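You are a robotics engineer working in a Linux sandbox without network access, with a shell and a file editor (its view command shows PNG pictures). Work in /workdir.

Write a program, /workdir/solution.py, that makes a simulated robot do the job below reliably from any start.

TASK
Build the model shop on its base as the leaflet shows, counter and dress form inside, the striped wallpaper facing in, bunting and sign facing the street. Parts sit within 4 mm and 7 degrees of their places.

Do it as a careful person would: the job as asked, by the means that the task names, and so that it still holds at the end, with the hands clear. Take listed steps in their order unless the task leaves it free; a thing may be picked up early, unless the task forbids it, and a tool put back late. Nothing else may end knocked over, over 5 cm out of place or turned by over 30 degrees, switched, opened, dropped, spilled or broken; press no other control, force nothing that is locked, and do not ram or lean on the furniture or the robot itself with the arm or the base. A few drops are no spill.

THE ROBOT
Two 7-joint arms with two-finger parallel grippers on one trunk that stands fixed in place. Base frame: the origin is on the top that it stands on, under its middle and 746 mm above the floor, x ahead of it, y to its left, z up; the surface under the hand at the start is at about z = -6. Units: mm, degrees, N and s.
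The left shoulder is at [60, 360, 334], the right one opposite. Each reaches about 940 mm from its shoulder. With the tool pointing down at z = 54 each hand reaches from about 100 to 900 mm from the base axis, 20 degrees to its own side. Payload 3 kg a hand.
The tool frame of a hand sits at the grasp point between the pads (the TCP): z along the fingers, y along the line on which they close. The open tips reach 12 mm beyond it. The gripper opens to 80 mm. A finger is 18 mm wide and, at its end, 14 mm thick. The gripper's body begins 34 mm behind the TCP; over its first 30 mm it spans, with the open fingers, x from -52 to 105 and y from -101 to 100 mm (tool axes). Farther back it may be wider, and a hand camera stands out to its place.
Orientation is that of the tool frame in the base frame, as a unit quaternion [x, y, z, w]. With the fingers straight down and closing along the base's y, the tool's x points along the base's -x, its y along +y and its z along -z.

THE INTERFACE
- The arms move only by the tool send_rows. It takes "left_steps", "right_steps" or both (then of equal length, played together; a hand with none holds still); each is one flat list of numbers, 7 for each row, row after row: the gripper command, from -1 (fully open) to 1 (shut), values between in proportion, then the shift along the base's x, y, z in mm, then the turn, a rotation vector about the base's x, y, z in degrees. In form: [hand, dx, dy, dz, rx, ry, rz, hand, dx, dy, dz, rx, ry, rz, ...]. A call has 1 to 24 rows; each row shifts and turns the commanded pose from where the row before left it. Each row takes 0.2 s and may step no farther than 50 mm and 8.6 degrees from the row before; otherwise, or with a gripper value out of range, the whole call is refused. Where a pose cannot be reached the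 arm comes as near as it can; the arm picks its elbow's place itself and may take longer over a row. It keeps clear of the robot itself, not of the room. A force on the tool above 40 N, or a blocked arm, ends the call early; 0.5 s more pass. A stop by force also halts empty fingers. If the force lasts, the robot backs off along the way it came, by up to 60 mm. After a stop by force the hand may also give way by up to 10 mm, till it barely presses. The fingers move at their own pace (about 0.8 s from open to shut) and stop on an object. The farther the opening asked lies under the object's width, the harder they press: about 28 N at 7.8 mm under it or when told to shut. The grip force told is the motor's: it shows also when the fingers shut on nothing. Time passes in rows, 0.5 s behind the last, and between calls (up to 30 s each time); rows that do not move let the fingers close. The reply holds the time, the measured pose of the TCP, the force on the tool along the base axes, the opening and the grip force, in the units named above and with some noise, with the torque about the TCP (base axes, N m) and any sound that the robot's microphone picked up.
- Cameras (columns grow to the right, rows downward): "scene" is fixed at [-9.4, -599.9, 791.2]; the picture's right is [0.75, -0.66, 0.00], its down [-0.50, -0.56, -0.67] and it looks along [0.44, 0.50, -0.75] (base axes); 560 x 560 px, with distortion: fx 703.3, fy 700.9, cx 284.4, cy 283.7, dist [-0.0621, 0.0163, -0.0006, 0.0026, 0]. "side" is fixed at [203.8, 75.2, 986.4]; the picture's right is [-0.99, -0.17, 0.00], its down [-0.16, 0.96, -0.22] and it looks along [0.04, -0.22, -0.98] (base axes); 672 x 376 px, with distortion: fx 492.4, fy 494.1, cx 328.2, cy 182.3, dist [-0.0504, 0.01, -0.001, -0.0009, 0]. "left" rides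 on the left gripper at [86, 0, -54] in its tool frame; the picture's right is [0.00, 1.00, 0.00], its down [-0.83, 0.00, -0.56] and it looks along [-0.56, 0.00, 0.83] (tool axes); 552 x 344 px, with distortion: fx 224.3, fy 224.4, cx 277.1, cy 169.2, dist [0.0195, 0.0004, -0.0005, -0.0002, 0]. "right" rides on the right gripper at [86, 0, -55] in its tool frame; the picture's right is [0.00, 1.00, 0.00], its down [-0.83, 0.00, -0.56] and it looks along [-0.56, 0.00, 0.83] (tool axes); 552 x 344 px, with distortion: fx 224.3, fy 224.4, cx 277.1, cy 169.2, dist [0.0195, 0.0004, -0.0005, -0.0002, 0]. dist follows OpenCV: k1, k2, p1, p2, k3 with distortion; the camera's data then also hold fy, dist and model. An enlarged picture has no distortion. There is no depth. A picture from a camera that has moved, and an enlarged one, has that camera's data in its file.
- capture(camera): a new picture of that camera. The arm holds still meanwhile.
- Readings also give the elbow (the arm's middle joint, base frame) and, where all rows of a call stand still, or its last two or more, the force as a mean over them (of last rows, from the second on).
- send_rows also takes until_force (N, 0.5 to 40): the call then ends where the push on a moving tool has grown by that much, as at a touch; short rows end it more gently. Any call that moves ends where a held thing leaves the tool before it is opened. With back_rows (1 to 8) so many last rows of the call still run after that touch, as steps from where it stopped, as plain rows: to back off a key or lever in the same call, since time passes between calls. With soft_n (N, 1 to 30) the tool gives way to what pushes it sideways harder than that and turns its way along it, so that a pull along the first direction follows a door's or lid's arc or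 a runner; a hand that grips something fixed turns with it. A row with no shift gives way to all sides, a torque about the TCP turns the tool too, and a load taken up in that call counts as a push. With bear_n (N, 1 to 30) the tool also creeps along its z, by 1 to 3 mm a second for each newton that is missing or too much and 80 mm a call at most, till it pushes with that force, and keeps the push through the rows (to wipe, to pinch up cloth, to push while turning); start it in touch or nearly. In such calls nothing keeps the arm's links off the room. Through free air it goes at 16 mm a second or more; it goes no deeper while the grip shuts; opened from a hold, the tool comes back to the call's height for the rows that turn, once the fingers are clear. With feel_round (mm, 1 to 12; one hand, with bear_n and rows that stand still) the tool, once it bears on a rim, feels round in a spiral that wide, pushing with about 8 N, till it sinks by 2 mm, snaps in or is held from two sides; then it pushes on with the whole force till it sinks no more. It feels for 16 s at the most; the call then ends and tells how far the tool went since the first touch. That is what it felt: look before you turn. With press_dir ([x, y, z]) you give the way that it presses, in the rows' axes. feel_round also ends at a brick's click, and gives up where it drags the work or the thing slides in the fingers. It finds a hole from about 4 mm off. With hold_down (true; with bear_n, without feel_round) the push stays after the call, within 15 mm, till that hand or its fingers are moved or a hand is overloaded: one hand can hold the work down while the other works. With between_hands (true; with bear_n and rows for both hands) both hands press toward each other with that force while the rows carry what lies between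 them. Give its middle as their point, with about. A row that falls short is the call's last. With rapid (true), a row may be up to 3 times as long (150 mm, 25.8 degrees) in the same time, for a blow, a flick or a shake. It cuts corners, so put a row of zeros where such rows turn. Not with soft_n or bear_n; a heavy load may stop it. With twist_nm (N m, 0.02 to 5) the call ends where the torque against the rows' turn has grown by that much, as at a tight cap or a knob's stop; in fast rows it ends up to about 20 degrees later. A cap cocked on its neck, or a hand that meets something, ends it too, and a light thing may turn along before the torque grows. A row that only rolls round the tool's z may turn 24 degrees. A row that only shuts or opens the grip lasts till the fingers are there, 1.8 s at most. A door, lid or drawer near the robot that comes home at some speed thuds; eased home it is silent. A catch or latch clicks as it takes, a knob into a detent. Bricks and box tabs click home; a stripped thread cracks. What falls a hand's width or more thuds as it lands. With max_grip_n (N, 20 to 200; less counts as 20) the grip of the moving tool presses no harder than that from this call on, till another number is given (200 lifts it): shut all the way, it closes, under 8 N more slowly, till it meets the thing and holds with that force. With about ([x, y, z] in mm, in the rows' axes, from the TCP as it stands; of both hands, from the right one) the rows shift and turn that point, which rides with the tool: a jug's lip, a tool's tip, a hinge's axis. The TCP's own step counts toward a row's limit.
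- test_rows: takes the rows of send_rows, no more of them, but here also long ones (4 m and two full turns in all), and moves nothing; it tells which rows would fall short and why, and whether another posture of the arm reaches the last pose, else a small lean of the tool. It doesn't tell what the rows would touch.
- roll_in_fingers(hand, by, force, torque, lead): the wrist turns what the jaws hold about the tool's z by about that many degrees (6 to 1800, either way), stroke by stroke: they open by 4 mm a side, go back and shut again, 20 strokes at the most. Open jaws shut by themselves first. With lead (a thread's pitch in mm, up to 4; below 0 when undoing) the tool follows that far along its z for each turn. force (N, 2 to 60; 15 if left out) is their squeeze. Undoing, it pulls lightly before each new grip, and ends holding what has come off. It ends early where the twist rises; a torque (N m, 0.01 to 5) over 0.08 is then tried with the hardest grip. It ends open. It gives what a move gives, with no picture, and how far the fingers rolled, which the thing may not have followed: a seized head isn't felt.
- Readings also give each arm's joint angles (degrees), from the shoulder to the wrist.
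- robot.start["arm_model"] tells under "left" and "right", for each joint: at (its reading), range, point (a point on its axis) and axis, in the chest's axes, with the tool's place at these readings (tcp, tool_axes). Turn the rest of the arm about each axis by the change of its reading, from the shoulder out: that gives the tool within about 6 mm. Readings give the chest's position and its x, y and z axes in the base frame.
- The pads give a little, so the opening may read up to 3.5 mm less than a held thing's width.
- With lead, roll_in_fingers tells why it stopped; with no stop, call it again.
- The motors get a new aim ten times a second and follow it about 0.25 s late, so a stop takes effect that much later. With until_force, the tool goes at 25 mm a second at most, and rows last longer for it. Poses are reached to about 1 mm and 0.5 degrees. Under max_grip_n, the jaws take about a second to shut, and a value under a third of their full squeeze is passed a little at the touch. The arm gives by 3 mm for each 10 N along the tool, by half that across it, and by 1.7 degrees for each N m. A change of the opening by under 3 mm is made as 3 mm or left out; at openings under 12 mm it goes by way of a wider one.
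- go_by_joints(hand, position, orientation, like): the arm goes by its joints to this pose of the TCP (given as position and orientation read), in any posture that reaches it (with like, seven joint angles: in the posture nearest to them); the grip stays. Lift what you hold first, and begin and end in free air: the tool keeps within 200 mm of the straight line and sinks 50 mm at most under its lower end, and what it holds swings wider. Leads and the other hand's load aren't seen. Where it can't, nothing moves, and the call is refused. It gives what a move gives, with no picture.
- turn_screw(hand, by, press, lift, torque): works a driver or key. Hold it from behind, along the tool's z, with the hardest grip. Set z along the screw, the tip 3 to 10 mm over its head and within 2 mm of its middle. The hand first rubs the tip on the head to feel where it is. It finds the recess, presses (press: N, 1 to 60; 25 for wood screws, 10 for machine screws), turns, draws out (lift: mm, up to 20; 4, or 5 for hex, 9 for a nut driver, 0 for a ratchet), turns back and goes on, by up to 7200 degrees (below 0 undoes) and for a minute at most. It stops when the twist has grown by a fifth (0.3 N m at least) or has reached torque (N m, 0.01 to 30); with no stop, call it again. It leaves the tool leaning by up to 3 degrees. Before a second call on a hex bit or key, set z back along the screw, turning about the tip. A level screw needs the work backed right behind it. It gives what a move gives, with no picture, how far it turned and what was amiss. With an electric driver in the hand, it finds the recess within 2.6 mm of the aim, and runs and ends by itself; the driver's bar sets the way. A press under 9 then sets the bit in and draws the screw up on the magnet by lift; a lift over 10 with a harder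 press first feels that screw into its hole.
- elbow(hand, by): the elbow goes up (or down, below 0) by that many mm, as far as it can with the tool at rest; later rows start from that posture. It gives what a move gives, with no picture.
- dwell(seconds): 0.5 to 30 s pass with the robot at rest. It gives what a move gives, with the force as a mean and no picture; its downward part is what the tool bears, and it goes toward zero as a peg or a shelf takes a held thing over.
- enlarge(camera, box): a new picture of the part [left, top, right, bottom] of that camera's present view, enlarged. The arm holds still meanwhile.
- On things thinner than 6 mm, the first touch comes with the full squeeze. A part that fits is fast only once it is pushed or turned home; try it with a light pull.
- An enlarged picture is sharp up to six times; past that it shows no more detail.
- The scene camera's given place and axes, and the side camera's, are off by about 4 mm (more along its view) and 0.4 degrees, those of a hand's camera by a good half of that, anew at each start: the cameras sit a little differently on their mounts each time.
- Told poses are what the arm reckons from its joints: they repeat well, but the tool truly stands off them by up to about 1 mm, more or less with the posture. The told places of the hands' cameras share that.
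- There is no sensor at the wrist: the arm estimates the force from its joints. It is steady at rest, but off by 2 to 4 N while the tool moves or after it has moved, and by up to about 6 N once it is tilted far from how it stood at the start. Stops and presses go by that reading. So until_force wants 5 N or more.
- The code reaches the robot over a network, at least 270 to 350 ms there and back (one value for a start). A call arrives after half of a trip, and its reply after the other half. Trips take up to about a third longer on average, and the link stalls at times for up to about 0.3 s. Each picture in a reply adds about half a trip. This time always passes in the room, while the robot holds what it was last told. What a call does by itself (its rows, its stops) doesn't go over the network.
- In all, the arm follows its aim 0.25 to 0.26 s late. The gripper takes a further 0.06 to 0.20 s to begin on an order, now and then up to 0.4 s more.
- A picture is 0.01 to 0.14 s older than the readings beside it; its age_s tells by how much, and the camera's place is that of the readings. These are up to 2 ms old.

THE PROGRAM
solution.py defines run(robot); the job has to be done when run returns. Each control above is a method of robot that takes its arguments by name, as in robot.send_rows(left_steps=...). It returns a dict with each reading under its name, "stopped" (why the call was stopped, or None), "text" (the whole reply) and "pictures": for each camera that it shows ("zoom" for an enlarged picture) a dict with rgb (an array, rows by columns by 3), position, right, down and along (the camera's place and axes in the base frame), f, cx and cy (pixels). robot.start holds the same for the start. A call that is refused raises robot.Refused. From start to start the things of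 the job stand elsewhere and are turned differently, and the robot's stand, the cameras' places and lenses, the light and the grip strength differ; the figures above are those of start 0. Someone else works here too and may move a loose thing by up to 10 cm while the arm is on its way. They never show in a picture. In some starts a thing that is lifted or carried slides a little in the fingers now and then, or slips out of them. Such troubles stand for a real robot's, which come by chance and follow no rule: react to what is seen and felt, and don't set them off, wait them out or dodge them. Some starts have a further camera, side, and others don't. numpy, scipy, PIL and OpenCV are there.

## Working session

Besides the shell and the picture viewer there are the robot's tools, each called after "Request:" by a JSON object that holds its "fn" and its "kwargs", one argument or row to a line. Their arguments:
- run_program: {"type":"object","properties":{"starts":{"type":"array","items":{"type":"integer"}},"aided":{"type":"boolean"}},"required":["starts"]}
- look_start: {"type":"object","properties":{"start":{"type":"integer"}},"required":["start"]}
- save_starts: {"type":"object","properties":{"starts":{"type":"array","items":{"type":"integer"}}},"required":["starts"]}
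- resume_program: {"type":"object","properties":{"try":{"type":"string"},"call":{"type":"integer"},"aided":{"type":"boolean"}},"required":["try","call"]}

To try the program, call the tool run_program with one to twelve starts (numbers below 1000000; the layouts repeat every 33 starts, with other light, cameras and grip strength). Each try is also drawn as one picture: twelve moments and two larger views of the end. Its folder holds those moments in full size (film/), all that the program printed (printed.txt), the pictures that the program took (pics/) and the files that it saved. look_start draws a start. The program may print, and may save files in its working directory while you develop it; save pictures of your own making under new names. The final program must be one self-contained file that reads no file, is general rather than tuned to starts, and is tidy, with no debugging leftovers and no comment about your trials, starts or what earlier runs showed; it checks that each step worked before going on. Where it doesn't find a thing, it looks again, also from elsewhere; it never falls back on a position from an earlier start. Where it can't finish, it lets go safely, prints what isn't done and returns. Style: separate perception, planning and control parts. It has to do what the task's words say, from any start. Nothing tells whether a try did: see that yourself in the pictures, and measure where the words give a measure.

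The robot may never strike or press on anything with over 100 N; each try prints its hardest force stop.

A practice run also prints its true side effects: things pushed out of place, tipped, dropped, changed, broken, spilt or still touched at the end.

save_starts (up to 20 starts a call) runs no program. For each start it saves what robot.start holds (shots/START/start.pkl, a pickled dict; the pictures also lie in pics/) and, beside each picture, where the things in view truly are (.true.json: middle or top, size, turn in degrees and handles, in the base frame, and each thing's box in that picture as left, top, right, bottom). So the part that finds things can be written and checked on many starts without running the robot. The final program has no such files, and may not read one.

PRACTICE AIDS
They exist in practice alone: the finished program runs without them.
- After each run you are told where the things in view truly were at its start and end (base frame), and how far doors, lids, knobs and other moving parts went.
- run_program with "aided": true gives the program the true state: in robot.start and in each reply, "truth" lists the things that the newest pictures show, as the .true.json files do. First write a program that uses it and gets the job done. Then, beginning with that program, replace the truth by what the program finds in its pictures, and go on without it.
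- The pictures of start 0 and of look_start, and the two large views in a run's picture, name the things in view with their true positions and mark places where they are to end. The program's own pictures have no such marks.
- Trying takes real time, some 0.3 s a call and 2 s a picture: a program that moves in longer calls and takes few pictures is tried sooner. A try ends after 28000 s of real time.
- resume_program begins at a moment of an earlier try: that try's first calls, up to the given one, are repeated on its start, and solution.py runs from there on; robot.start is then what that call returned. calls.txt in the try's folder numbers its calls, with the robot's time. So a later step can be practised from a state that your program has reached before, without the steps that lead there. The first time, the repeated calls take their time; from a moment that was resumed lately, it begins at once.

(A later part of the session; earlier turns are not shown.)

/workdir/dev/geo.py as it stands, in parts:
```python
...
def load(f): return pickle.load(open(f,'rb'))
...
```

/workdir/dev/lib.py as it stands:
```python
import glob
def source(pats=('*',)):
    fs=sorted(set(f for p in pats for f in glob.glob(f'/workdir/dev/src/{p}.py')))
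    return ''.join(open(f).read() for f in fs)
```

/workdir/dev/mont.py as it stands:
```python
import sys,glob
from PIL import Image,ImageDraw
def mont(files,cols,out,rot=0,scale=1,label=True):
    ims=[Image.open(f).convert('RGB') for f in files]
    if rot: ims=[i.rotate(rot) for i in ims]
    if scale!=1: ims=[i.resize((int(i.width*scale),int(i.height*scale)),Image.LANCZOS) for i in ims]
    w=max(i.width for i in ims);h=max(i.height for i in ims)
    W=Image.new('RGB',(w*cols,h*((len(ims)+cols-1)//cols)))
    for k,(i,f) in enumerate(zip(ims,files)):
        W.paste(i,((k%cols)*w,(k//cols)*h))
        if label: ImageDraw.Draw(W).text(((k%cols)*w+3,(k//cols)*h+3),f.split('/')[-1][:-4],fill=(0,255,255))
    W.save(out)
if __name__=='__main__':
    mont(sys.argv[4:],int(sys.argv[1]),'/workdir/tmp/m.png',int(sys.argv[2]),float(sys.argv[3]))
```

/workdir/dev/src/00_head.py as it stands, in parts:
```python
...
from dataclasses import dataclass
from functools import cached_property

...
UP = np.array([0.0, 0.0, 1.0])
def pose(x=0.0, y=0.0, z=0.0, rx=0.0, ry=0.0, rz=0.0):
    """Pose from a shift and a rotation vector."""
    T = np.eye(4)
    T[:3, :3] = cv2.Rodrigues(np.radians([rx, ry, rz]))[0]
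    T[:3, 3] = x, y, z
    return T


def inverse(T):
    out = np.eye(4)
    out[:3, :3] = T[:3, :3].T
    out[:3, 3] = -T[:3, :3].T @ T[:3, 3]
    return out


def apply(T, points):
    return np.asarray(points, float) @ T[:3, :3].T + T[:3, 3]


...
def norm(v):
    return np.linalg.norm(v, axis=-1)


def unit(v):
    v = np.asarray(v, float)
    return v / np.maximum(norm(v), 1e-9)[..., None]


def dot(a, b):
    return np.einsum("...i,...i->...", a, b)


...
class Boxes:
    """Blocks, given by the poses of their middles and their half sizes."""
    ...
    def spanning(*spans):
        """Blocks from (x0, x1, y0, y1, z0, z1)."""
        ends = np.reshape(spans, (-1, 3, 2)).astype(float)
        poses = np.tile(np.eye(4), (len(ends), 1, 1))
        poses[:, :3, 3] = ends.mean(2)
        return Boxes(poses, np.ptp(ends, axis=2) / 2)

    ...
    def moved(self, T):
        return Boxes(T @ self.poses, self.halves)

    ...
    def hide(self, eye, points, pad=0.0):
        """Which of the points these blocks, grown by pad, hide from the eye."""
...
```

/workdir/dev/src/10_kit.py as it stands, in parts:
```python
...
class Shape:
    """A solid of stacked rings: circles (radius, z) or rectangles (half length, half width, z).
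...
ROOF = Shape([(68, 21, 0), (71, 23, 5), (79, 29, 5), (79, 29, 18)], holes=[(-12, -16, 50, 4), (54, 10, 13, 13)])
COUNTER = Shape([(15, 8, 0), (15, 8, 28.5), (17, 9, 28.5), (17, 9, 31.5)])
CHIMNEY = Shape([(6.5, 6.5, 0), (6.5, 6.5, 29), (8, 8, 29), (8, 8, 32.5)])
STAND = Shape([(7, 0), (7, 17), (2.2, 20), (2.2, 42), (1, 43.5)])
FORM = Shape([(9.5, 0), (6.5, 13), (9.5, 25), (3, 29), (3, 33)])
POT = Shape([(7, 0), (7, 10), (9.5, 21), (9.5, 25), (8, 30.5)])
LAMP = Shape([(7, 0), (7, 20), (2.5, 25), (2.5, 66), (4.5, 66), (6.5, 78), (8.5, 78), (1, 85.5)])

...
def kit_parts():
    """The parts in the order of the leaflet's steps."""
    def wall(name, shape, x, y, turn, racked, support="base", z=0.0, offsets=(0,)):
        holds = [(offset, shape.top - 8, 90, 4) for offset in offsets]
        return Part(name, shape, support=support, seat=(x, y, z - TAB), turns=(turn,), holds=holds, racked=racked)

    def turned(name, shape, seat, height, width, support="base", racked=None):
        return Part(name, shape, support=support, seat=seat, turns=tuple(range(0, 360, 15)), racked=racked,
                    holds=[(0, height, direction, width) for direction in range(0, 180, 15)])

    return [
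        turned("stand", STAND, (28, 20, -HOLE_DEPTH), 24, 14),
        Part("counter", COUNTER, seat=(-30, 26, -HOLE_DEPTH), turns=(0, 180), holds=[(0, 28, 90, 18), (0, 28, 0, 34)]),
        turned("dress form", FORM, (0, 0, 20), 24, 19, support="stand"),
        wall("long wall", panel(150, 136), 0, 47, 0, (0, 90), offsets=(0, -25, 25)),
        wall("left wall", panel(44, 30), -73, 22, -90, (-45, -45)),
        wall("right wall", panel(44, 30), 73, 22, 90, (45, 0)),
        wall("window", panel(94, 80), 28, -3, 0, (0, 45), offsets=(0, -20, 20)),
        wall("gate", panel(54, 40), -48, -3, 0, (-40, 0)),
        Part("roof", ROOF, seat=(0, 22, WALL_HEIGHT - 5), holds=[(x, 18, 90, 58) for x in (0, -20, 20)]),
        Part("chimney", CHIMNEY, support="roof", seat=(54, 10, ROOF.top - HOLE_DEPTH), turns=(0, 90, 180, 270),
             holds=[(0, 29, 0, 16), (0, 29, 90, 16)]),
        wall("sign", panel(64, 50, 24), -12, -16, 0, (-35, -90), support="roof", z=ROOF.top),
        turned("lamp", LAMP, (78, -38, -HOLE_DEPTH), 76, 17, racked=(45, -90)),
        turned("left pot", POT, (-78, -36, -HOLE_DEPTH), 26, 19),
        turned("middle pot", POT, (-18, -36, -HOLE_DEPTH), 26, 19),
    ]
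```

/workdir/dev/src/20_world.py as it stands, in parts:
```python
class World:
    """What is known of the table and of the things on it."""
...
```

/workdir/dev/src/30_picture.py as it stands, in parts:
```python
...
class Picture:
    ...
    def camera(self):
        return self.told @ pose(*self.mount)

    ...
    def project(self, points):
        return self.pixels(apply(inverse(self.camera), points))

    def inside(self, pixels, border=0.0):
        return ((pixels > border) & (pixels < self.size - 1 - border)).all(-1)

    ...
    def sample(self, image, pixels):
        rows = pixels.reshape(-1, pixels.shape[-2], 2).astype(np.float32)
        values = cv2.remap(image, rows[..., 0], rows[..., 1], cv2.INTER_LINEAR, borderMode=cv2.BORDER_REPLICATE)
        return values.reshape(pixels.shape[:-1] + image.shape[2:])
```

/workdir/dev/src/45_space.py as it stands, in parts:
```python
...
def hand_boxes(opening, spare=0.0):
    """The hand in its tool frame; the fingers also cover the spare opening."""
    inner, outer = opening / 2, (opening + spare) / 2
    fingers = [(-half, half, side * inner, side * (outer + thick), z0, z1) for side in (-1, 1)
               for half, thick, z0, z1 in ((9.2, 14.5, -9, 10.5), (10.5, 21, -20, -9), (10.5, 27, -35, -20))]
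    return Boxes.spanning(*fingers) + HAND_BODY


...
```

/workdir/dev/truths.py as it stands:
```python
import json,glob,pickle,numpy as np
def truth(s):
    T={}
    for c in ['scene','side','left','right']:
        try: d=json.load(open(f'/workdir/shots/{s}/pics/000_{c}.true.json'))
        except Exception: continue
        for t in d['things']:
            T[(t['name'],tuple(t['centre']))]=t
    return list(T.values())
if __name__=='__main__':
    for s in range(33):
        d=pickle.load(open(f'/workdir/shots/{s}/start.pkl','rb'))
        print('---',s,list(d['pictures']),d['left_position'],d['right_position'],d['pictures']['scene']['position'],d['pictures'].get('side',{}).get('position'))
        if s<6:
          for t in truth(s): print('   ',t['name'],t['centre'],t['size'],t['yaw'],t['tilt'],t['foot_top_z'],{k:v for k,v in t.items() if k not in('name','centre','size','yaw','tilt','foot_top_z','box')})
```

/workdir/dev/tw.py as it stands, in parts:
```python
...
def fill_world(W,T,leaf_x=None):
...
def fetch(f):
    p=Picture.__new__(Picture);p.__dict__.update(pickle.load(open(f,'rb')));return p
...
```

```bash
cd /workdir; head -14 runs/010_start0/printed.txt; sed -n 20,62p runs/010_start0/calls.txt | cut -c1-170; python3 dev/mont.py 5 0 0.62 runs/010_start0/{stand,counter,dress_form,left_pot,lamp,roof}_{look,own,v0,v1,v2}.png
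```

```text
stand [ 54.   53.5  22.   64.8 -19.4  65.1 -42. ] [ 54.6  53.3  21.   64.9 -18.4  64.9 -42.5] True
down t 21.4 left [350.4, -348.9, 19.3] F [-0.5, -0.9, 0.1] T [0.08, -0.13, 0.09] w 28.8 0.1 None []
[ 56.5  67.1  18.3  61.  -20.7  54.8 -41.9]
shut t 23.5 left [350.6, -349.1, 19.7] F [0.3, 0.3, -0.6] T [-0.03, -0.07, 0.07] w 14.0 14.8 None []
up t 25.3 left [351.4, -349.0, 163.3] F [1.4, -1.4, -1.9] T [0.15, 0.11, -0.2] w 14.0 15.2 None []
no view 1
back t 65.9 left [351.2, -348.9, 20.1] F [-0.9, -0.7, 0.1] T [0.05, -0.21, 0.11] w 14.0 15.1 None []
counter [ 22.4 -19.7  53.2 160.7  28.3  34.7  24. ] [ 23.3 -19.4  52.  160.8  27.6  34.6  24.7] True
down t 81.9 left [184.8, 16.0, 23.4] F [-1.1, -0.2, 0.4] T [-0.05, -0.21, -0.09] w 32.8 0.0 None []
[ 34.2  21.5  23.4 154.5 -55.6   9.9  85.1]
shut t 84.0 left [185.0, 15.9, 23.5] F [-1.0, -0.2, 0.5] T [-0.06, -0.21, -0.08] w 18.4 17.7 None []
up t 86.0 left [184.8, 15.8, 168.1] F [-0.7, -1.1, -0.5] T [0.09, -0.19, -0.14] w 18.4 17.4 None []
back t 136.1 left [184.9, 15.9, 24.4] F [-0.5, 0.4, 0.1] T [-0.1, -0.09, 0.03] w 0.0 7.2 None []
dress form [ 38.9  43.2  20.2  82.6 -16.4  57.1 -42. ] [ 38.4  43.3  20.8  82.6 -16.8  57.1 -42. ] True
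20 41.2 s go_by_joints
21 44.9 s go_by_joints
22 47.6 s go_by_joints
23 50.3 s go_by_joints
24 50.6 s enlarge
25 53.5 s go_by_joints
26 56.1 s go_by_joints
27 58.9 s go_by_joints
28 61.7 s go_by_joints
29 63.5 s send_rows
30 65.9 s send_rows
31 67.6 s send_rows
32 69.4 s send_rows
33 71.1 s send_rows
34 73.5 s go_by_joints
35 75.9 s go_by_joints
36 76.2 s test_rows
37 77.8 s send_rows
38 78.1 s enlarge
39 81.9 s send_rows
40 84.0 s send_rows
41 86.0 s send_rows
42 86.3 s enlarge
43 89.1 s go_by_joints
44 92.6 s go_by_joints
45 93.0 s enlarge
46 96.7 s go_by_joints
47 101.3 s go_by_joints
48 105.1 s go_by_joints
49 108.6 s go_by_joints
50 108.9 s enlarge
51 111.4 s go_by_joints
52 113.7 s go_by_joints
53 114.0 s enlarge
54 116.5 s go_by_joints
55 118.7 s go_by_joints
56 120.9 s go_by_joints
57 124.5 s go_by_joints
58 126.4 s go_by_joints
59 128.2 s go_by_joints
60 130.1 s go_by_joints
61 132.0 s go_by_joints
62 133.9 s send_rowsTraceback (most recent call last):
  File "/workdir/dev/mont.py", line 14, in <module>
    mont(sys.argv[4:],int(sys.argv[1]),'/workdir/tmp/m.png',int(sys.argv[2]),float(sys.argv[3]))
    ~~~~^^^^^^^^^^^^^^^^^^^^^^^^^^^^^^^^^^^^^^^^^^^^^^^^^^^^^^^^^^^^^^^^^^^^^^^^^^^^^^^^^^^^^^^^
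  File "/workdir/dev/mont.py", line 4, in mont
    ims=[Image.open(f).convert('RGB') for f in files]
         ~~~~~~~~~~^^^
    fp = builtins.open(filename, "rb")
FileNotFoundError: [Errno 2] No such file or directory: 'runs/010_start0/stand_v1.png'
```

View /workdir/tmp/m.png

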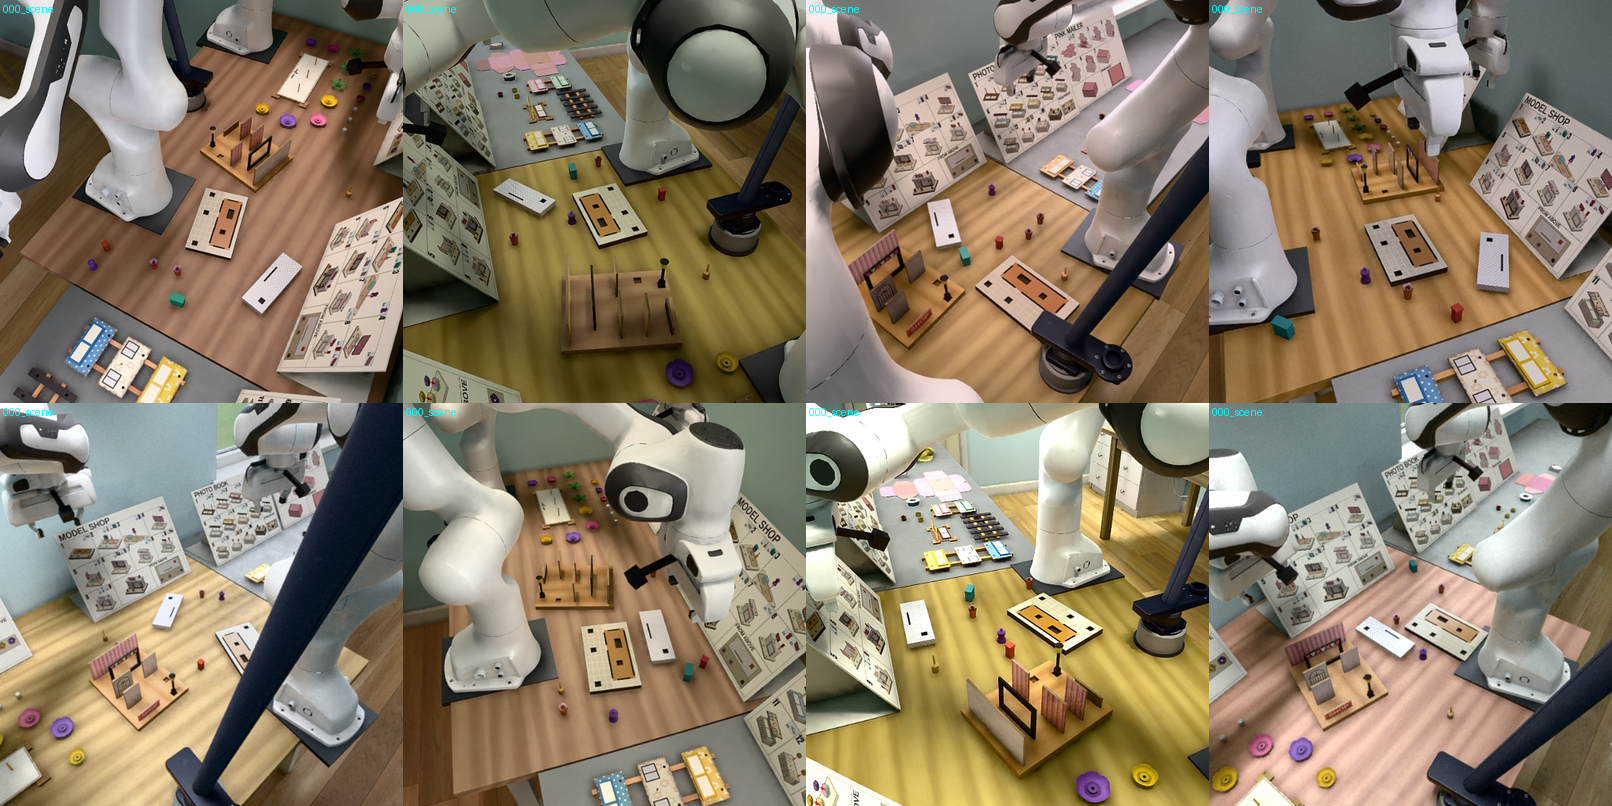

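```bash
cd /workdir && cp runs/010_start0/stand_v0.png runs/010_start0/stand_v1.png; for n in stand counter dress_form left_pot lamp roof; do for k in v1 v2; do [ -f runs/010_start0/${n}_$k.png ] || cp runs/010_start0/${n}_v0.png runs/010_start0/${n}_$k.png; done; done; python3 dev/mont.py 5 0 0.62 runs/010_start0/{stand,counter,dress_form,left_pot,lamp,roof}_{look,own,v0,v1,v2}.png; sed -n 62,68p runs/010_start0/calls.txt
```

```text
62 133.9 s send_rows
63 136.1 s send_rows
64 138.0 s send_rows
65 140.1 s send_rows
66 141.7 s send_rows
67 143.8 s go_by_joints
68 146.0 s go_by_joints
```

View /workdir/tmp/m.png

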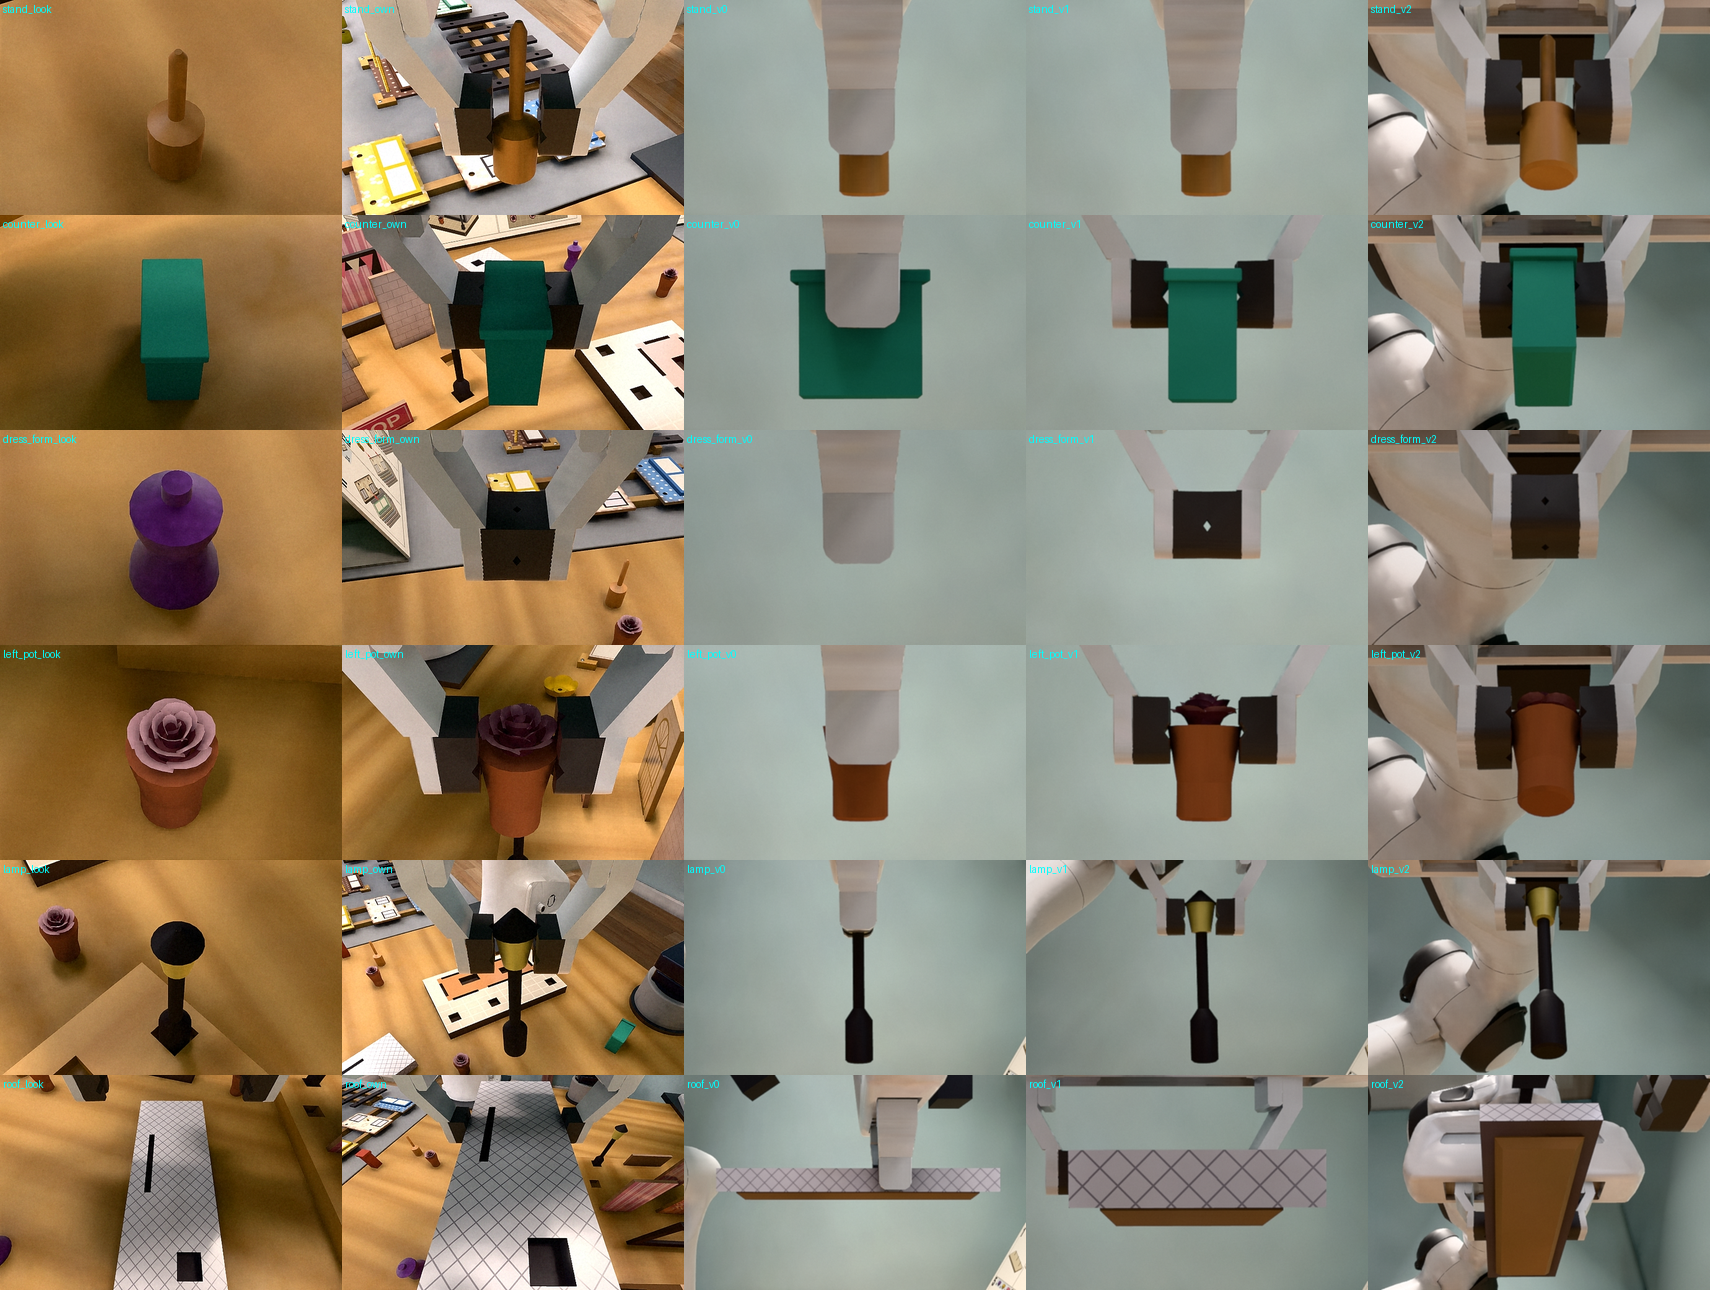

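```bash
cd /workdir && cat > dev/env.py <<'EOF'
import sys,time,pickle,glob,os;sys.path.insert(0,'/workdir/dev')
from lib import source
from truths import truth
exec(source());exec(open('/workdir/dev/tw.py').read())
np.set_printoptions(suppress=True,linewidth=150,precision=2)
def sv(im,n='m'): cv2.imwrite(f'/workdir/tmp/{n}.png',np.ascontiguousarray(im[...,::-1]))
def tile(ims,cols):
    h=max(i.shape[0] for i in ims);w=max(i.shape[1] for i in ims);o=np.zeros((h*((len(ims)+cols-1)//cols),w*cols,3),np.uint8)
    for k,i in enumerate(ims): o[k//cols*h:k//cols*h+i.shape[0],k%cols*w:k%cols*w+i.shape[1]]=i
    return o
EOF
cat > tmp/p.py <<'EOF'
exec(open('/workdir/dev/env.py').read())
def rect(n,k,W,H,K,z0=-3,dx=0):
    p=fetch(f'runs/010_start0/{n}_v{k}.pkl');T,G,s=pickle.load(open(f'runs/010_start0/{n}_v{k}_h.pkl','rb'))
    O=(T@G)[:3,3];a,b=np.meshgrid((np.arange(W*K)+.5)/K-W/2,z0+H-(np.arange(H*K)+.5)/K)
    X=O+s*((a[...,None]+dx)*[1,0,0]+b[...,None]*[0,0,1]);im=p.sample(p.rgb,p.project(X));im=(255*(im/255)**.7).astype(np.uint8)
    for x in range(-W//2//5*5+5,W//2,5):
        c=int((x+W/2)*K);im[::4,c]=(0,0,255);cv2.putText(im,str(x),(c+1,10),0,.35,(0,0,0))
    for y in range(0,z0+H,5):
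        c=int((z0+H-y)*K);im[c,::4]=(0,0,255);cv2.putText(im,str(y),(1,c-1),0,.35,(0,0,0))
    return im
sv(tile([rect('counter',0,44,40,12),rect('counter',1,44,40,12),rect('left_pot',1,44,40,12),rect('stand',0,44,40,12),rect('lamp',1,44,40,12),rect('lamp',1,44,40,12,50)],3))
EOF
python3 tmp/p.py
```

```text
Traceback (most recent call last):
  File "/workdir/tmp/p.py", line 11, in <module>
    sv(tile([rect('counter',0,44,40,12),rect('counter',1,44,40,12),rect('left_pot',1,44,40,12),rect('stand',0,44,40,12),rect('lamp',1,44,40,12),rect('lamp',1,44,40,12,50)],3))
                                                                                                                                                ~~~~^^^^^^^^^^^^^^^^^^^^^^
  File "/workdir/tmp/p.py", line 9, in rect
    c=int((z0+H-y)*K);im[c,::4]=(0,0,255);cv2.putText(im,str(y),(1,c-1),0,.35,(0,0,0))
                      ~~^^^^^^^
IndexError: index 1080 is out of bounds for axis 0 with size 480
```

View /workdir/tmp/m.png

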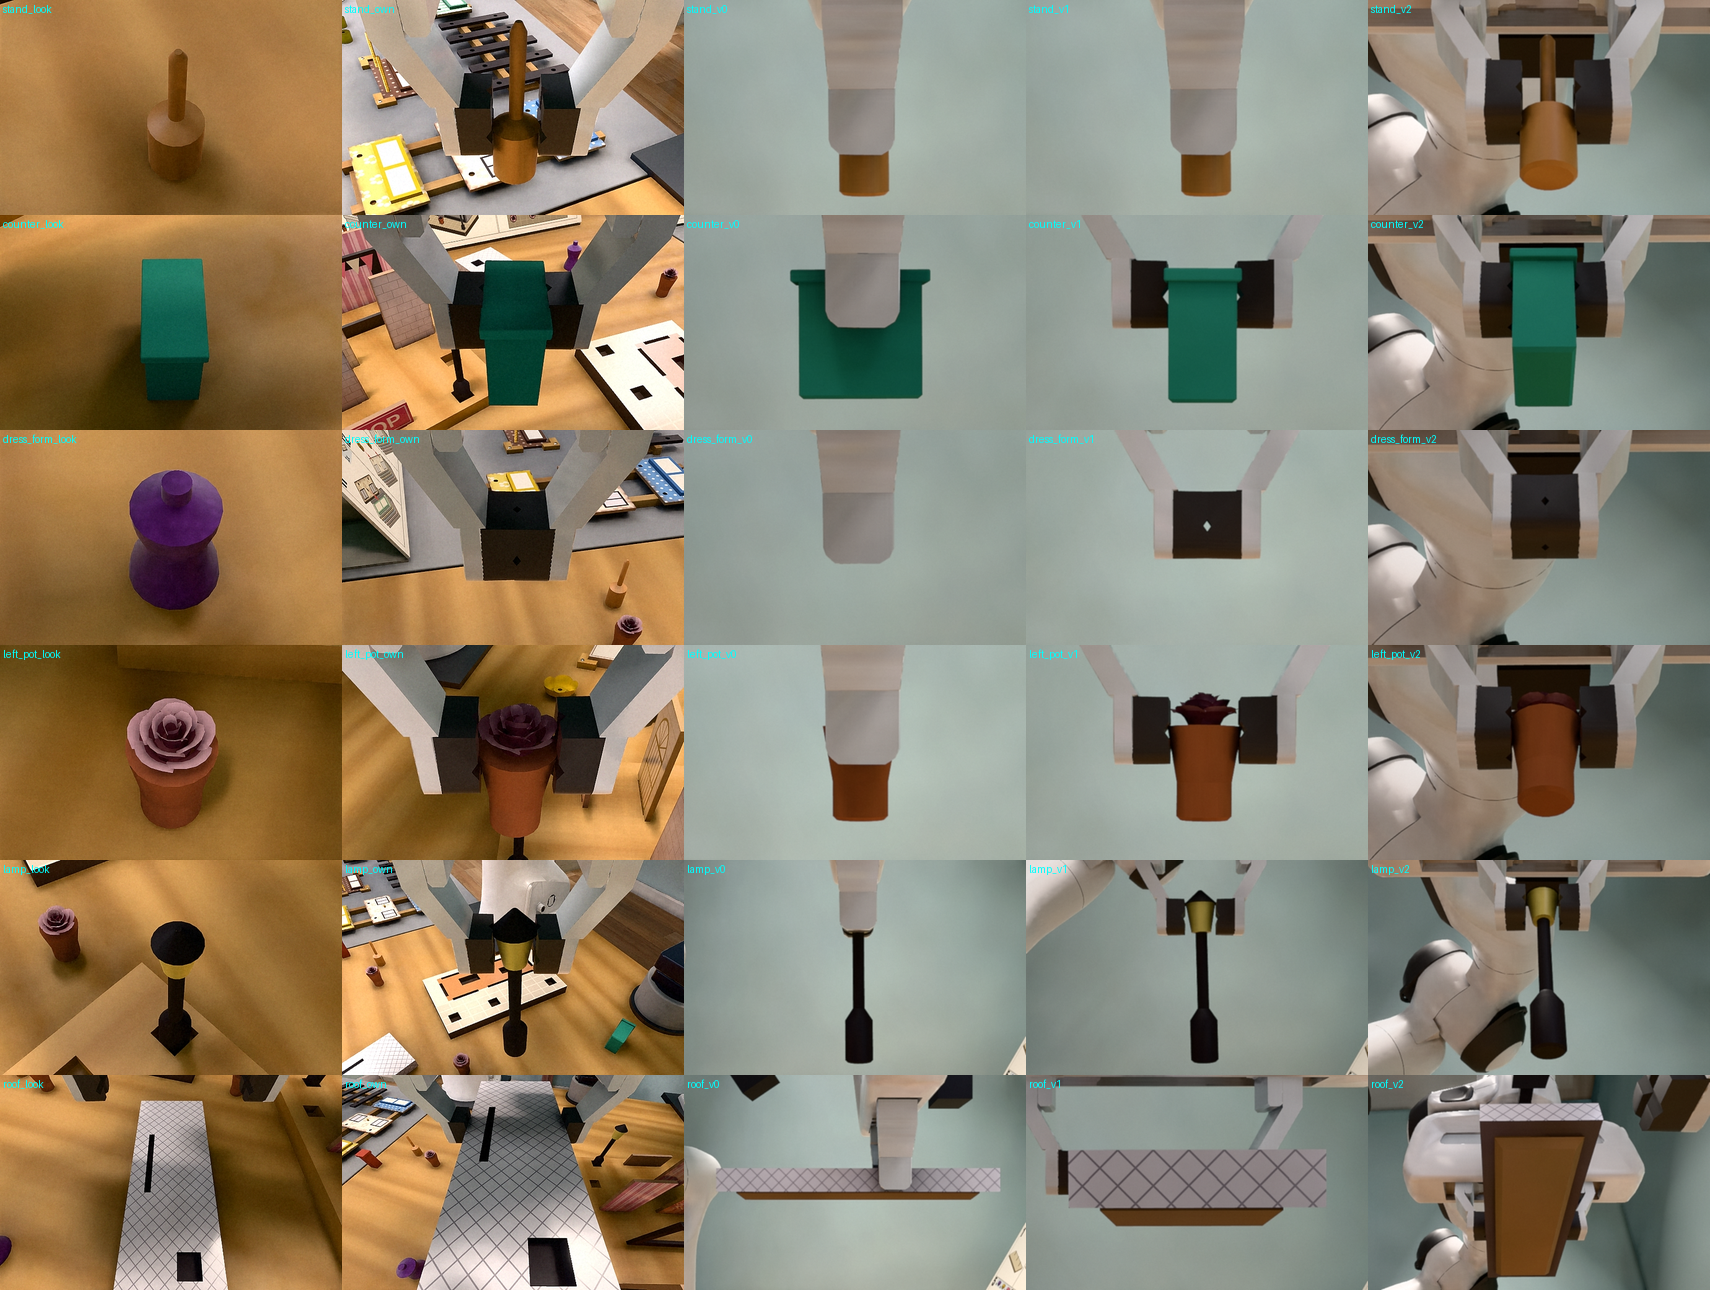

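```bash
cd /workdir && sed -i 's/^def sv(im/if os.path.exists("\/workdir\/tmp\/m.png"): os.remove("\/workdir\/tmp\/m.png")\ndef sv(im/' dev/env.py && sed -i '1a import os\nif os.path.exists("/workdir/tmp/m.png"): os.remove("/workdir/tmp/m.png")' dev/mont.py && sed -i 's/for y in range(0,z0+H,5)/for y in range(max(0,z0+5),z0+H,5)/' tmp/p.py && python3 tmp/p.py
```

```text
(no output)
```

View /workdir/tmp/m.png

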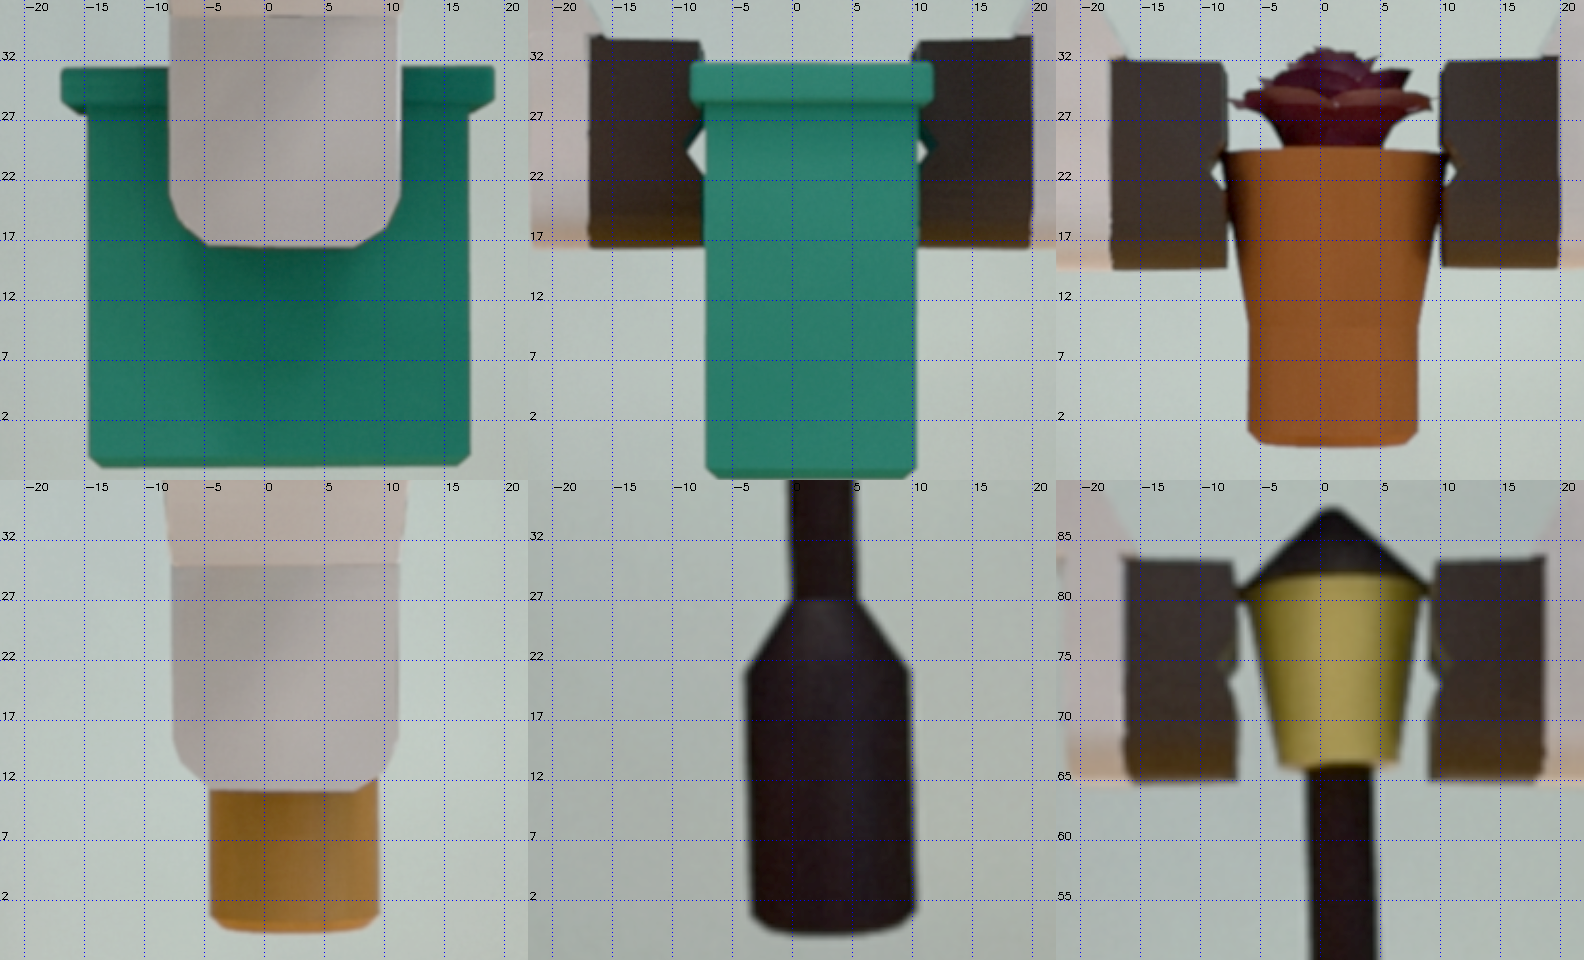

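```bash
cd /workdir && python3 - <<'EOF'
s=open('dev/src/10_kit.py').read()
s=s.replace("COUNTER = Shape([(15, 8, 0), (15, 8, 28.5), (17, 9, 28.5), (17, 9, 31.5)])","COUNTER = Shape([(14, 7, 0), (14.9, 7.9, 1), (14.9, 7.9, 27.5), (17, 9, 28.5), (17, 9, 31.5)])")
s=s.replace("CHIMNEY = Shape([(6.5, 6.5, 0), (6.5, 6.5, 29), (8, 8, 29), (8, 8, 32.5)])","CHIMNEY = Shape([(6, 6, 0), (6.9, 6.9, 1), (6.9, 6.9, 28.5), (8, 8, 29), (8, 8, 32.5)])")
s=s.replace("STAND = Shape([(7, 0), (7, 17), (2.2, 20), (2.2, 42), (1, 43.5)])","STAND = Shape([(5.9, 0), (6.9, 1), (6.9, 18), (2.2, 21), (2.2, 41.5), (1, 43.5)])")
s=s.replace("POT = Shape([(7, 0), (7, 10), (9.5, 21), (9.5, 25), (8, 30.5)])","POT = Shape([(5.9, 0), (6.9, 1), (6.9, 10), (9.4, 24), (8, 24.5), (8, 28.5), (3, 31.5)])")
s=s.replace("LAMP = Shape([(7, 0), (7, 20), (2.5, 25), (2.5, 66), (4.5, 66), (6.5, 78), (8.5, 78), (1, 85.5)])","LAMP = Shape([(5.9, 0), (6.9, 1), (6.9, 20.5), (2.6, 26.5), (2.6, 65), (4.9, 65), (7.1, 79), (8.3, 79), (0.6, 85.5)])")
open('dev/src/10_kit.py','w').write(s)
s=open('dev/src/45_space.py').read()
s=s.replace("((9.2, 14.5, -9, 10.5), (10.5, 21, -20, -9), (10.5, 27, -35, -20))","((9.2, 14.5, -7, 12.3), (10.5, 21, -19, -7), (10.5, 27, -35, -19))")
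open('dev/src/45_space.py','w').write(s)
EOF
cat > dev/src/32_edges.py <<'EOF'
# =============================================================================
# Perception: fitting the kit's shapes to the edges in pictures
# =============================================================================

HOLE_PLAY = 0.2


@dataclass
class Edges:
    """Points on a shape's edges. faces are the two normals there; dark points into a hole."""
    points: np.ndarray
    along: np.ndarray
    faces: np.ndarray
    dark: np.ndarray

    def __getitem__(self, chosen):
        return Edges(self.points[chosen], self.along[chosen], self.faces[chosen], self.dark[chosen])

    def __len__(self):
        return len(self.points)


def side_faces(shape):
    low, high = shape.rings[:-1], shape.rings[1:]
    return unit(np.cross(np.roll(low, -1, 1) - low, high - low))


@cache
def edges_of(shape):
    rings, sides = shape.rings, side_faces(shape)
    cap = np.tile(UP, (1, rings.shape[1], 1))
    faces = np.concatenate([-cap, sides, cap])
    none = np.zeros(3)
    lines = [(*line, none) for group in ((rings, np.roll(rings, -1, 1), faces[:-1], faces[1:]),
                                         (rings[:-1], rings[1:], sides, np.roll(sides, 1, 1)))
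             for line in zip(*(part.reshape(-1, 3) for part in group))]
    for x, y, length, width in shape.holes:
        corners = (x, y, shape.top) + np.array([(1, 1, 0), (-1, 1, 0), (-1, -1, 0), (1, -1, 0)]) * (
            length / 2 + HOLE_PLAY, width / 2 + HOLE_PLAY, 0)
        lines += [(a, b, UP, UP, np.cross(UP, unit(b - a))) for a, b in zip(corners, np.roll(corners, -1, 0))]
    samples = []
    for a, b, first, second, dark in lines:
        length = norm(b - a)
        count = int(np.ceil(length / 2 if length < 4 else np.sqrt(length) * 1.5))
        samples += [(a + (b - a) * (k + 1) / (count + 1), unit(b - a), (first, second), dark) for k in range(count)]
    return Edges(*map(np.array, zip(*samples)))


def hides_itself(shape, eye, points):
    """Which points on the shape it hides from the eye, both in its own frame."""
    hidden = np.zeros(len(points), bool)
    starts = points + 0.4 * unit(eye - points)
    for low, high, sides in zip(shape.rings[:-1], shape.rings[1:], side_faces(shape)):
        if high[0, 2] > low[0, 2]:
            normals = np.vstack([sides, -UP, UP])
            outside = starts @ normals.T - np.r_[dot(sides, low), -low[0, 2], high[0, 2]] + 0.1
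            closing = (starts - eye) @ normals.T
            with np.errstate(divide="ignore", invalid="ignore"):
                crossing = outside / closing
            enter = np.where(closing > 0, crossing, 0).max(1)
            hidden |= np.maximum(enter, 0) < np.where(closing < 0, crossing, 1).min(1)
    return hidden


def visible_edges(thing, picture, blockers=None):
    """The outline, the creases and the holes of a thing that a picture shows."""
    edges, eye = edges_of(thing.shape), picture.camera[:3, 3]
    own_eye = apply(inverse(thing.pose), eye) / thing.scale
    facing = dot(edges.faces, unit(own_eye - edges.points)[:, None])
    sharp = (dot(edges.faces[:, 0], edges.faces[:, 1]) < 0.6) | edges.dark.any(1)
    edges = edges[(facing.max(1) > 0) & ((facing.min(1) <= 0) | sharp & (facing.min(1) > 0.1))]
    points = apply(thing.pose, edges.points * thing.scale)
    seen = picture.inside(picture.project(points), 4) & ((points - eye) @ picture.camera[:3, 2] > 20)
    seen[seen] = ~hides_itself(thing.shape, own_eye, edges.points[seen])
    seen[seen] = ~finger_outline(picture.opening).moved(picture.tool).hide(eye, points[seen])
    if blockers is not None:
        seen[seen] = ~blockers.hide(eye, points[seen], 0.8)
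    return edges[seen]


def finger_outline(opening):
    """The fingers as they stand in their own camera's view."""
    inner = opening / 2
    return Boxes.spanning(*[(-half, half, side * (inner + near), side * (inner + far), z0, z1) for side in (-1, 1)
                            for half, near, far, z0, z1 in ((10, 0.3, 15.5, -7.5, 13), (11.5, 8, 22, -19, -7),
                                                            (12, 13, 28, -40, -19))])


def normals_in_picture(thing, picture, edges):
    """Pixels of the edges, unit normals there (into the hole, at a hole's rim), and pixels for each mm."""
    def pixels(points):
        return picture.project(apply(thing.pose, points * thing.scale))

    at = pixels(edges.points)
    normals = unit(pixels(edges.points + edges.along) - at)[:, ::-1] * (1, -1)
    normals *= np.where(dot(pixels(edges.points + edges.dark) - at, normals) < 0, -1, 1)[:, None]
    depth = (apply(thing.pose, edges.points * thing.scale) - picture.camera[:3, 3]) @ picture.camera[:3, 2]
    return at, normals, picture.focal / depth


def edge_profiles(picture, pixels, normals, dark, reach):
    """Offsets across the edges, in pixels, and how strong an edge there is at each."""
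    offsets = np.arange(-np.ceil(reach) - 2, np.ceil(reach) + 2.1, 0.5)
    lines = pixels[:, None] + offsets[:, None] * normals[:, None]
    sideways = (normals[:, ::-1] * (1, -1))[:, None]
    light = np.mean([picture.sample(picture.light, lines + k * sideways) for k in (-3, -1.5, 0, 1.5, 3)], 0)
    slope = ndimage.gaussian_filter1d(light, 2.0, axis=1, order=1) / (light.mean(1, keepdims=True) + 0.02) * 5
    strength = np.where(dark[:, None], np.maximum(-slope.mean(-1), 0), norm(slope) / np.sqrt(3))
    return offsets, strength


def match_edges(thing, picture, edges, reach):
    """Look up to reach mm across each edge for it: pixels found, normals, weights, and pixels for each mm."""
    pixels, normals, density = normals_in_picture(thing, picture, edges)
    span = np.maximum(reach * density, 2.5)
    offsets, strength = edge_profiles(picture, pixels, normals, edges.dark.any(1), span.max())
    before, here, after = strength[:, :-2], strength[:, 1:-1], strength[:, 2:]
    away = offsets[1:-1] / span[:, None]
    merit = np.sqrt(here) * np.exp(-away ** 2) * ((here >= before) & (here > after) & (np.abs(away) <= 1))
    pick = np.arange(len(edges)), merit.argmax(1)
    before, here, after = before[pick], here[pick], after[pick]
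    offset = offsets[1:-1][pick[1]] + 0.25 * (before - after) / np.minimum(before - 2 * here + after, -1e-6)
    weights = np.clip((here - 0.04) / 0.16, 0, 1) * (merit[pick] > 0)
    return pixels + np.clip(offset, -span, span)[:, None] * normals, normals, weights, density


@dataclass
class Fit:
    values: np.ndarray
    share: float
    count: int
    doubt: np.ndarray


def fit_edges(views, place, sigmas, reaches=(2.0, 1.2, 0.7, 0.5)):
    """Find the values that lay things' edges on those of the pictures.

    views: (thing, picture, blockers); place(values) sets poses, scales or mounts; sigmas: how well the
    values, which begin at 0, are known before. share tells how much of the edges was met.
    """
    values, sigmas = np.zeros(len(sigmas)), np.asarray(sigmas, float)
    for reach in reaches:
        place(values)
        matches = []
        for thing, picture, blockers in views:
            edges = visible_edges(thing, picture, blockers)
            if len(edges):
                matches.append((thing, picture, edges.points, *match_edges(thing, picture, edges, reach)))
        if not matches:
            return Fit(values, 0.0, 0, sigmas)
        found = np.concatenate([match[5] for match in matches])
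        noise = np.concatenate([np.hypot(0.12 * reach + 0.05, 0.4 / match[6]) for match in matches])

        def misses(trial):
            place(trial)
            return np.concatenate([
                dot(picture.project(apply(thing.pose, points * thing.scale)) - pixels, normals) / density
                for thing, picture, points, pixels, normals, _, density in matches]) / noise

        miss = misses(values)
        slopes = np.array([misses(values + step) - miss for step in np.diag(sigmas) * 1e-3]).T * 1e3
        change = np.zeros(len(values))
        for _ in range(6):
            weighted = slopes.T * found / (1 + ((miss + slopes @ change) / 2) ** 2) ** 2 / 3
            information = weighted @ slopes + np.eye(len(values))
            change = -np.linalg.solve(information, weighted @ miss + values / sigmas)
        values = values + change * sigmas
    met = found * (np.abs(misses(values)) < 2.5)
    return Fit(values, met.mean(), len(met), np.sqrt(np.diag(np.linalg.inv(information))) * sigmas)


def fit_pose(thing, pictures, sigmas, blockers=None, frame=None, **options):
    """Refine a thing's pose. sigmas: x, y, z, rx, ry, rz in the frame (else its own), and perhaps its scale."""
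    start, scale = thing.pose, thing.scale
    frame = start if frame is None else frame

    def place(values):
        thing.pose = frame @ pose(*values[:6]) @ inverse(frame) @ start
        thing.scale = scale * (1 + values[6:].sum())

    return fit_edges([(thing, picture, blockers) for picture in pictures], place,
                     np.maximum(sigmas, 1e-4), **options)


EOF
sed -i 's/^from functools import cached_property/from functools import cache, cached_property/; /least_squares/d' dev/src/00_head.py
cat >> dev/tw.py <<'EOF'
def draw(things,p,blockers=None,gain=.7,k=1,reach=None):
    im=(255*(p.rgb/255)**gain).astype(np.uint8)
    if k!=1: im=cv2.resize(im,None,fx=k,fy=k,interpolation=cv2.INTER_CUBIC)
    for t in things:
        e=visible_edges(t,p,blockers)
        if not len(e): continue
        u,n,d=normals_in_picture(t,p,e);f,_,w,_=match_edges(t,p,e,.5)
        good=w*(np.abs(dot(f-u,n))/d<2.5*np.hypot(.11,.4/d))
        for a,g in zip(u,good): cv2.circle(im,tuple(int(round(x)) for x in ((a+.5)*k-.5)*16),int(1.1*16),(0,255,0) if g>.5 else (0,255,255) if g>0 else (255,0,0),-1,cv2.LINE_AA,4)
    return im[::-1,::-1]
EOF
cat > tmp/p.py <<'EOF'
exec(open('/workdir/dev/env.py').read())
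W=World();fill_world(W,truth(0));ims=[]
for n in ['stand','counter','dress form','left pot','lamp','roof']:
    t=W.things[n];tag=n.replace(' ','_');p=fetch(f'runs/010_start0/{tag}_look.pkl');t0=time.time()
    f=fit_pose(t,[p],[3,3,1,.3,.3,2],reaches=(5,3,2,1,.5));print(n,f,time.time()-t0);ims.append(draw([t],p))
    p=fetch(f'runs/010_start0/{tag}_own.pkl');T,G,s=pickle.load(open(f'runs/010_start0/{tag}_v0_h.pkl','rb'));t.pose=p.tool@G
    f=fit_pose(t,[p],[3,3,2,2,2,1],frame=p.tool,reaches=(5,3,2,1,.5));print(n,f);ims.append(draw([t],p))
sv(tile(ims,3))
EOF
python3 tmp/p.py
```

```text
stand Fit(values=array([2.13, 0.37, 0.82, 0.25, 0.22, 0.01]), share=np.float64(0.8079991626386188), count=104, doubt=array([0.22, 0.22, 0.48, 0.18, 0.18, 1.94])) 0.022478342056274414
stand Fit(values=array([-1.55, -0.78, -0.13, -0.37, -0.78, -0.04]), share=np.float64(0.8586383640600213), count=93, doubt=array([0.43, 0.04, 0.26, 0.15, 0.64, 1.  ]))
counter Fit(values=array([ 0.28, -0.74, -0.02,  0.02,  0.54,  0.61]), share=np.float64(0.9758314765170031), count=65, doubt=array([0.21, 0.13, 0.31, 0.22, 0.18, 0.24])) 0.01303720474243164
counter Fit(values=array([-0.56, -0.53,  0.05, -0.41,  0.33,  0.17]), share=np.float64(0.9129599836993225), count=58, doubt=array([0.21, 0.09, 0.16, 0.3 , 0.19, 0.37]))
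dress form Fit(values=array([-2.07, -0.91,  0.8 ,  0.19, -0.05, -0.24]), share=np.float64(0.7227791230275276), count=135, doubt=array([0.16, 0.24, 0.34, 0.2 , 0.17, 1.83])) 0.024601459503173828
dress form Fit(values=array([-0.17,  0.87,  0.35, -0.51,  0.03, -0.  ]), share=np.float64(0.1243098740655709), count=54, doubt=array([1.53, 0.35, 0.83, 1.13, 1.74, 1.  ]))
left pot Fit(values=array([-0.29, -0.26,  0.56, -0.14,  0.14,  0.81]), share=np.float64(0.6955641009382664), count=133, doubt=array([0.17, 0.17, 0.39, 0.18, 0.18, 1.67])) 0.024214744567871094
left pot Fit(values=array([ 1.08, -0.67, -1.43, -0.43, -1.58,  0.11]), share=np.float64(0.5877092614140353), count=139, doubt=array([0.23, 0.05, 0.17, 0.2 , 0.26, 0.98]))
lamp Fit(values=array([-1.36, -1.73,  1.91, -0.15, -0.37, -0.19]), share=np.float64(0.7930034486149649), count=118, doubt=array([0.18, 0.18, 0.39, 0.1 , 0.1 , 1.85])) 0.02476048469543457
lamp Fit(values=array([ 1.9 , -0.47, -2.86,  1.52, -1.55,  0.08]), share=np.float64(0.912474622065626), count=129, doubt=array([0.34, 0.06, 0.23, 0.07, 0.17, 0.99]))
roof Fit(values=array([-0.97,  0.21,  0.67, -0.07,  0.2 , -0.13]), share=np.float64(0.9603960396039604), count=101, doubt=array([0.09, 0.08, 0.18, 0.25, 0.14, 0.07])) 0.015561103820800781
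roof Fit(values=array([-1.35, -0.99, -0.06, -0.26, -0.16,  0.28]), share=np.float64(0.9483408333238704), count=98, doubt=array([0.06, 0.07, 0.07, 0.24, 0.07, 0.06]))
```

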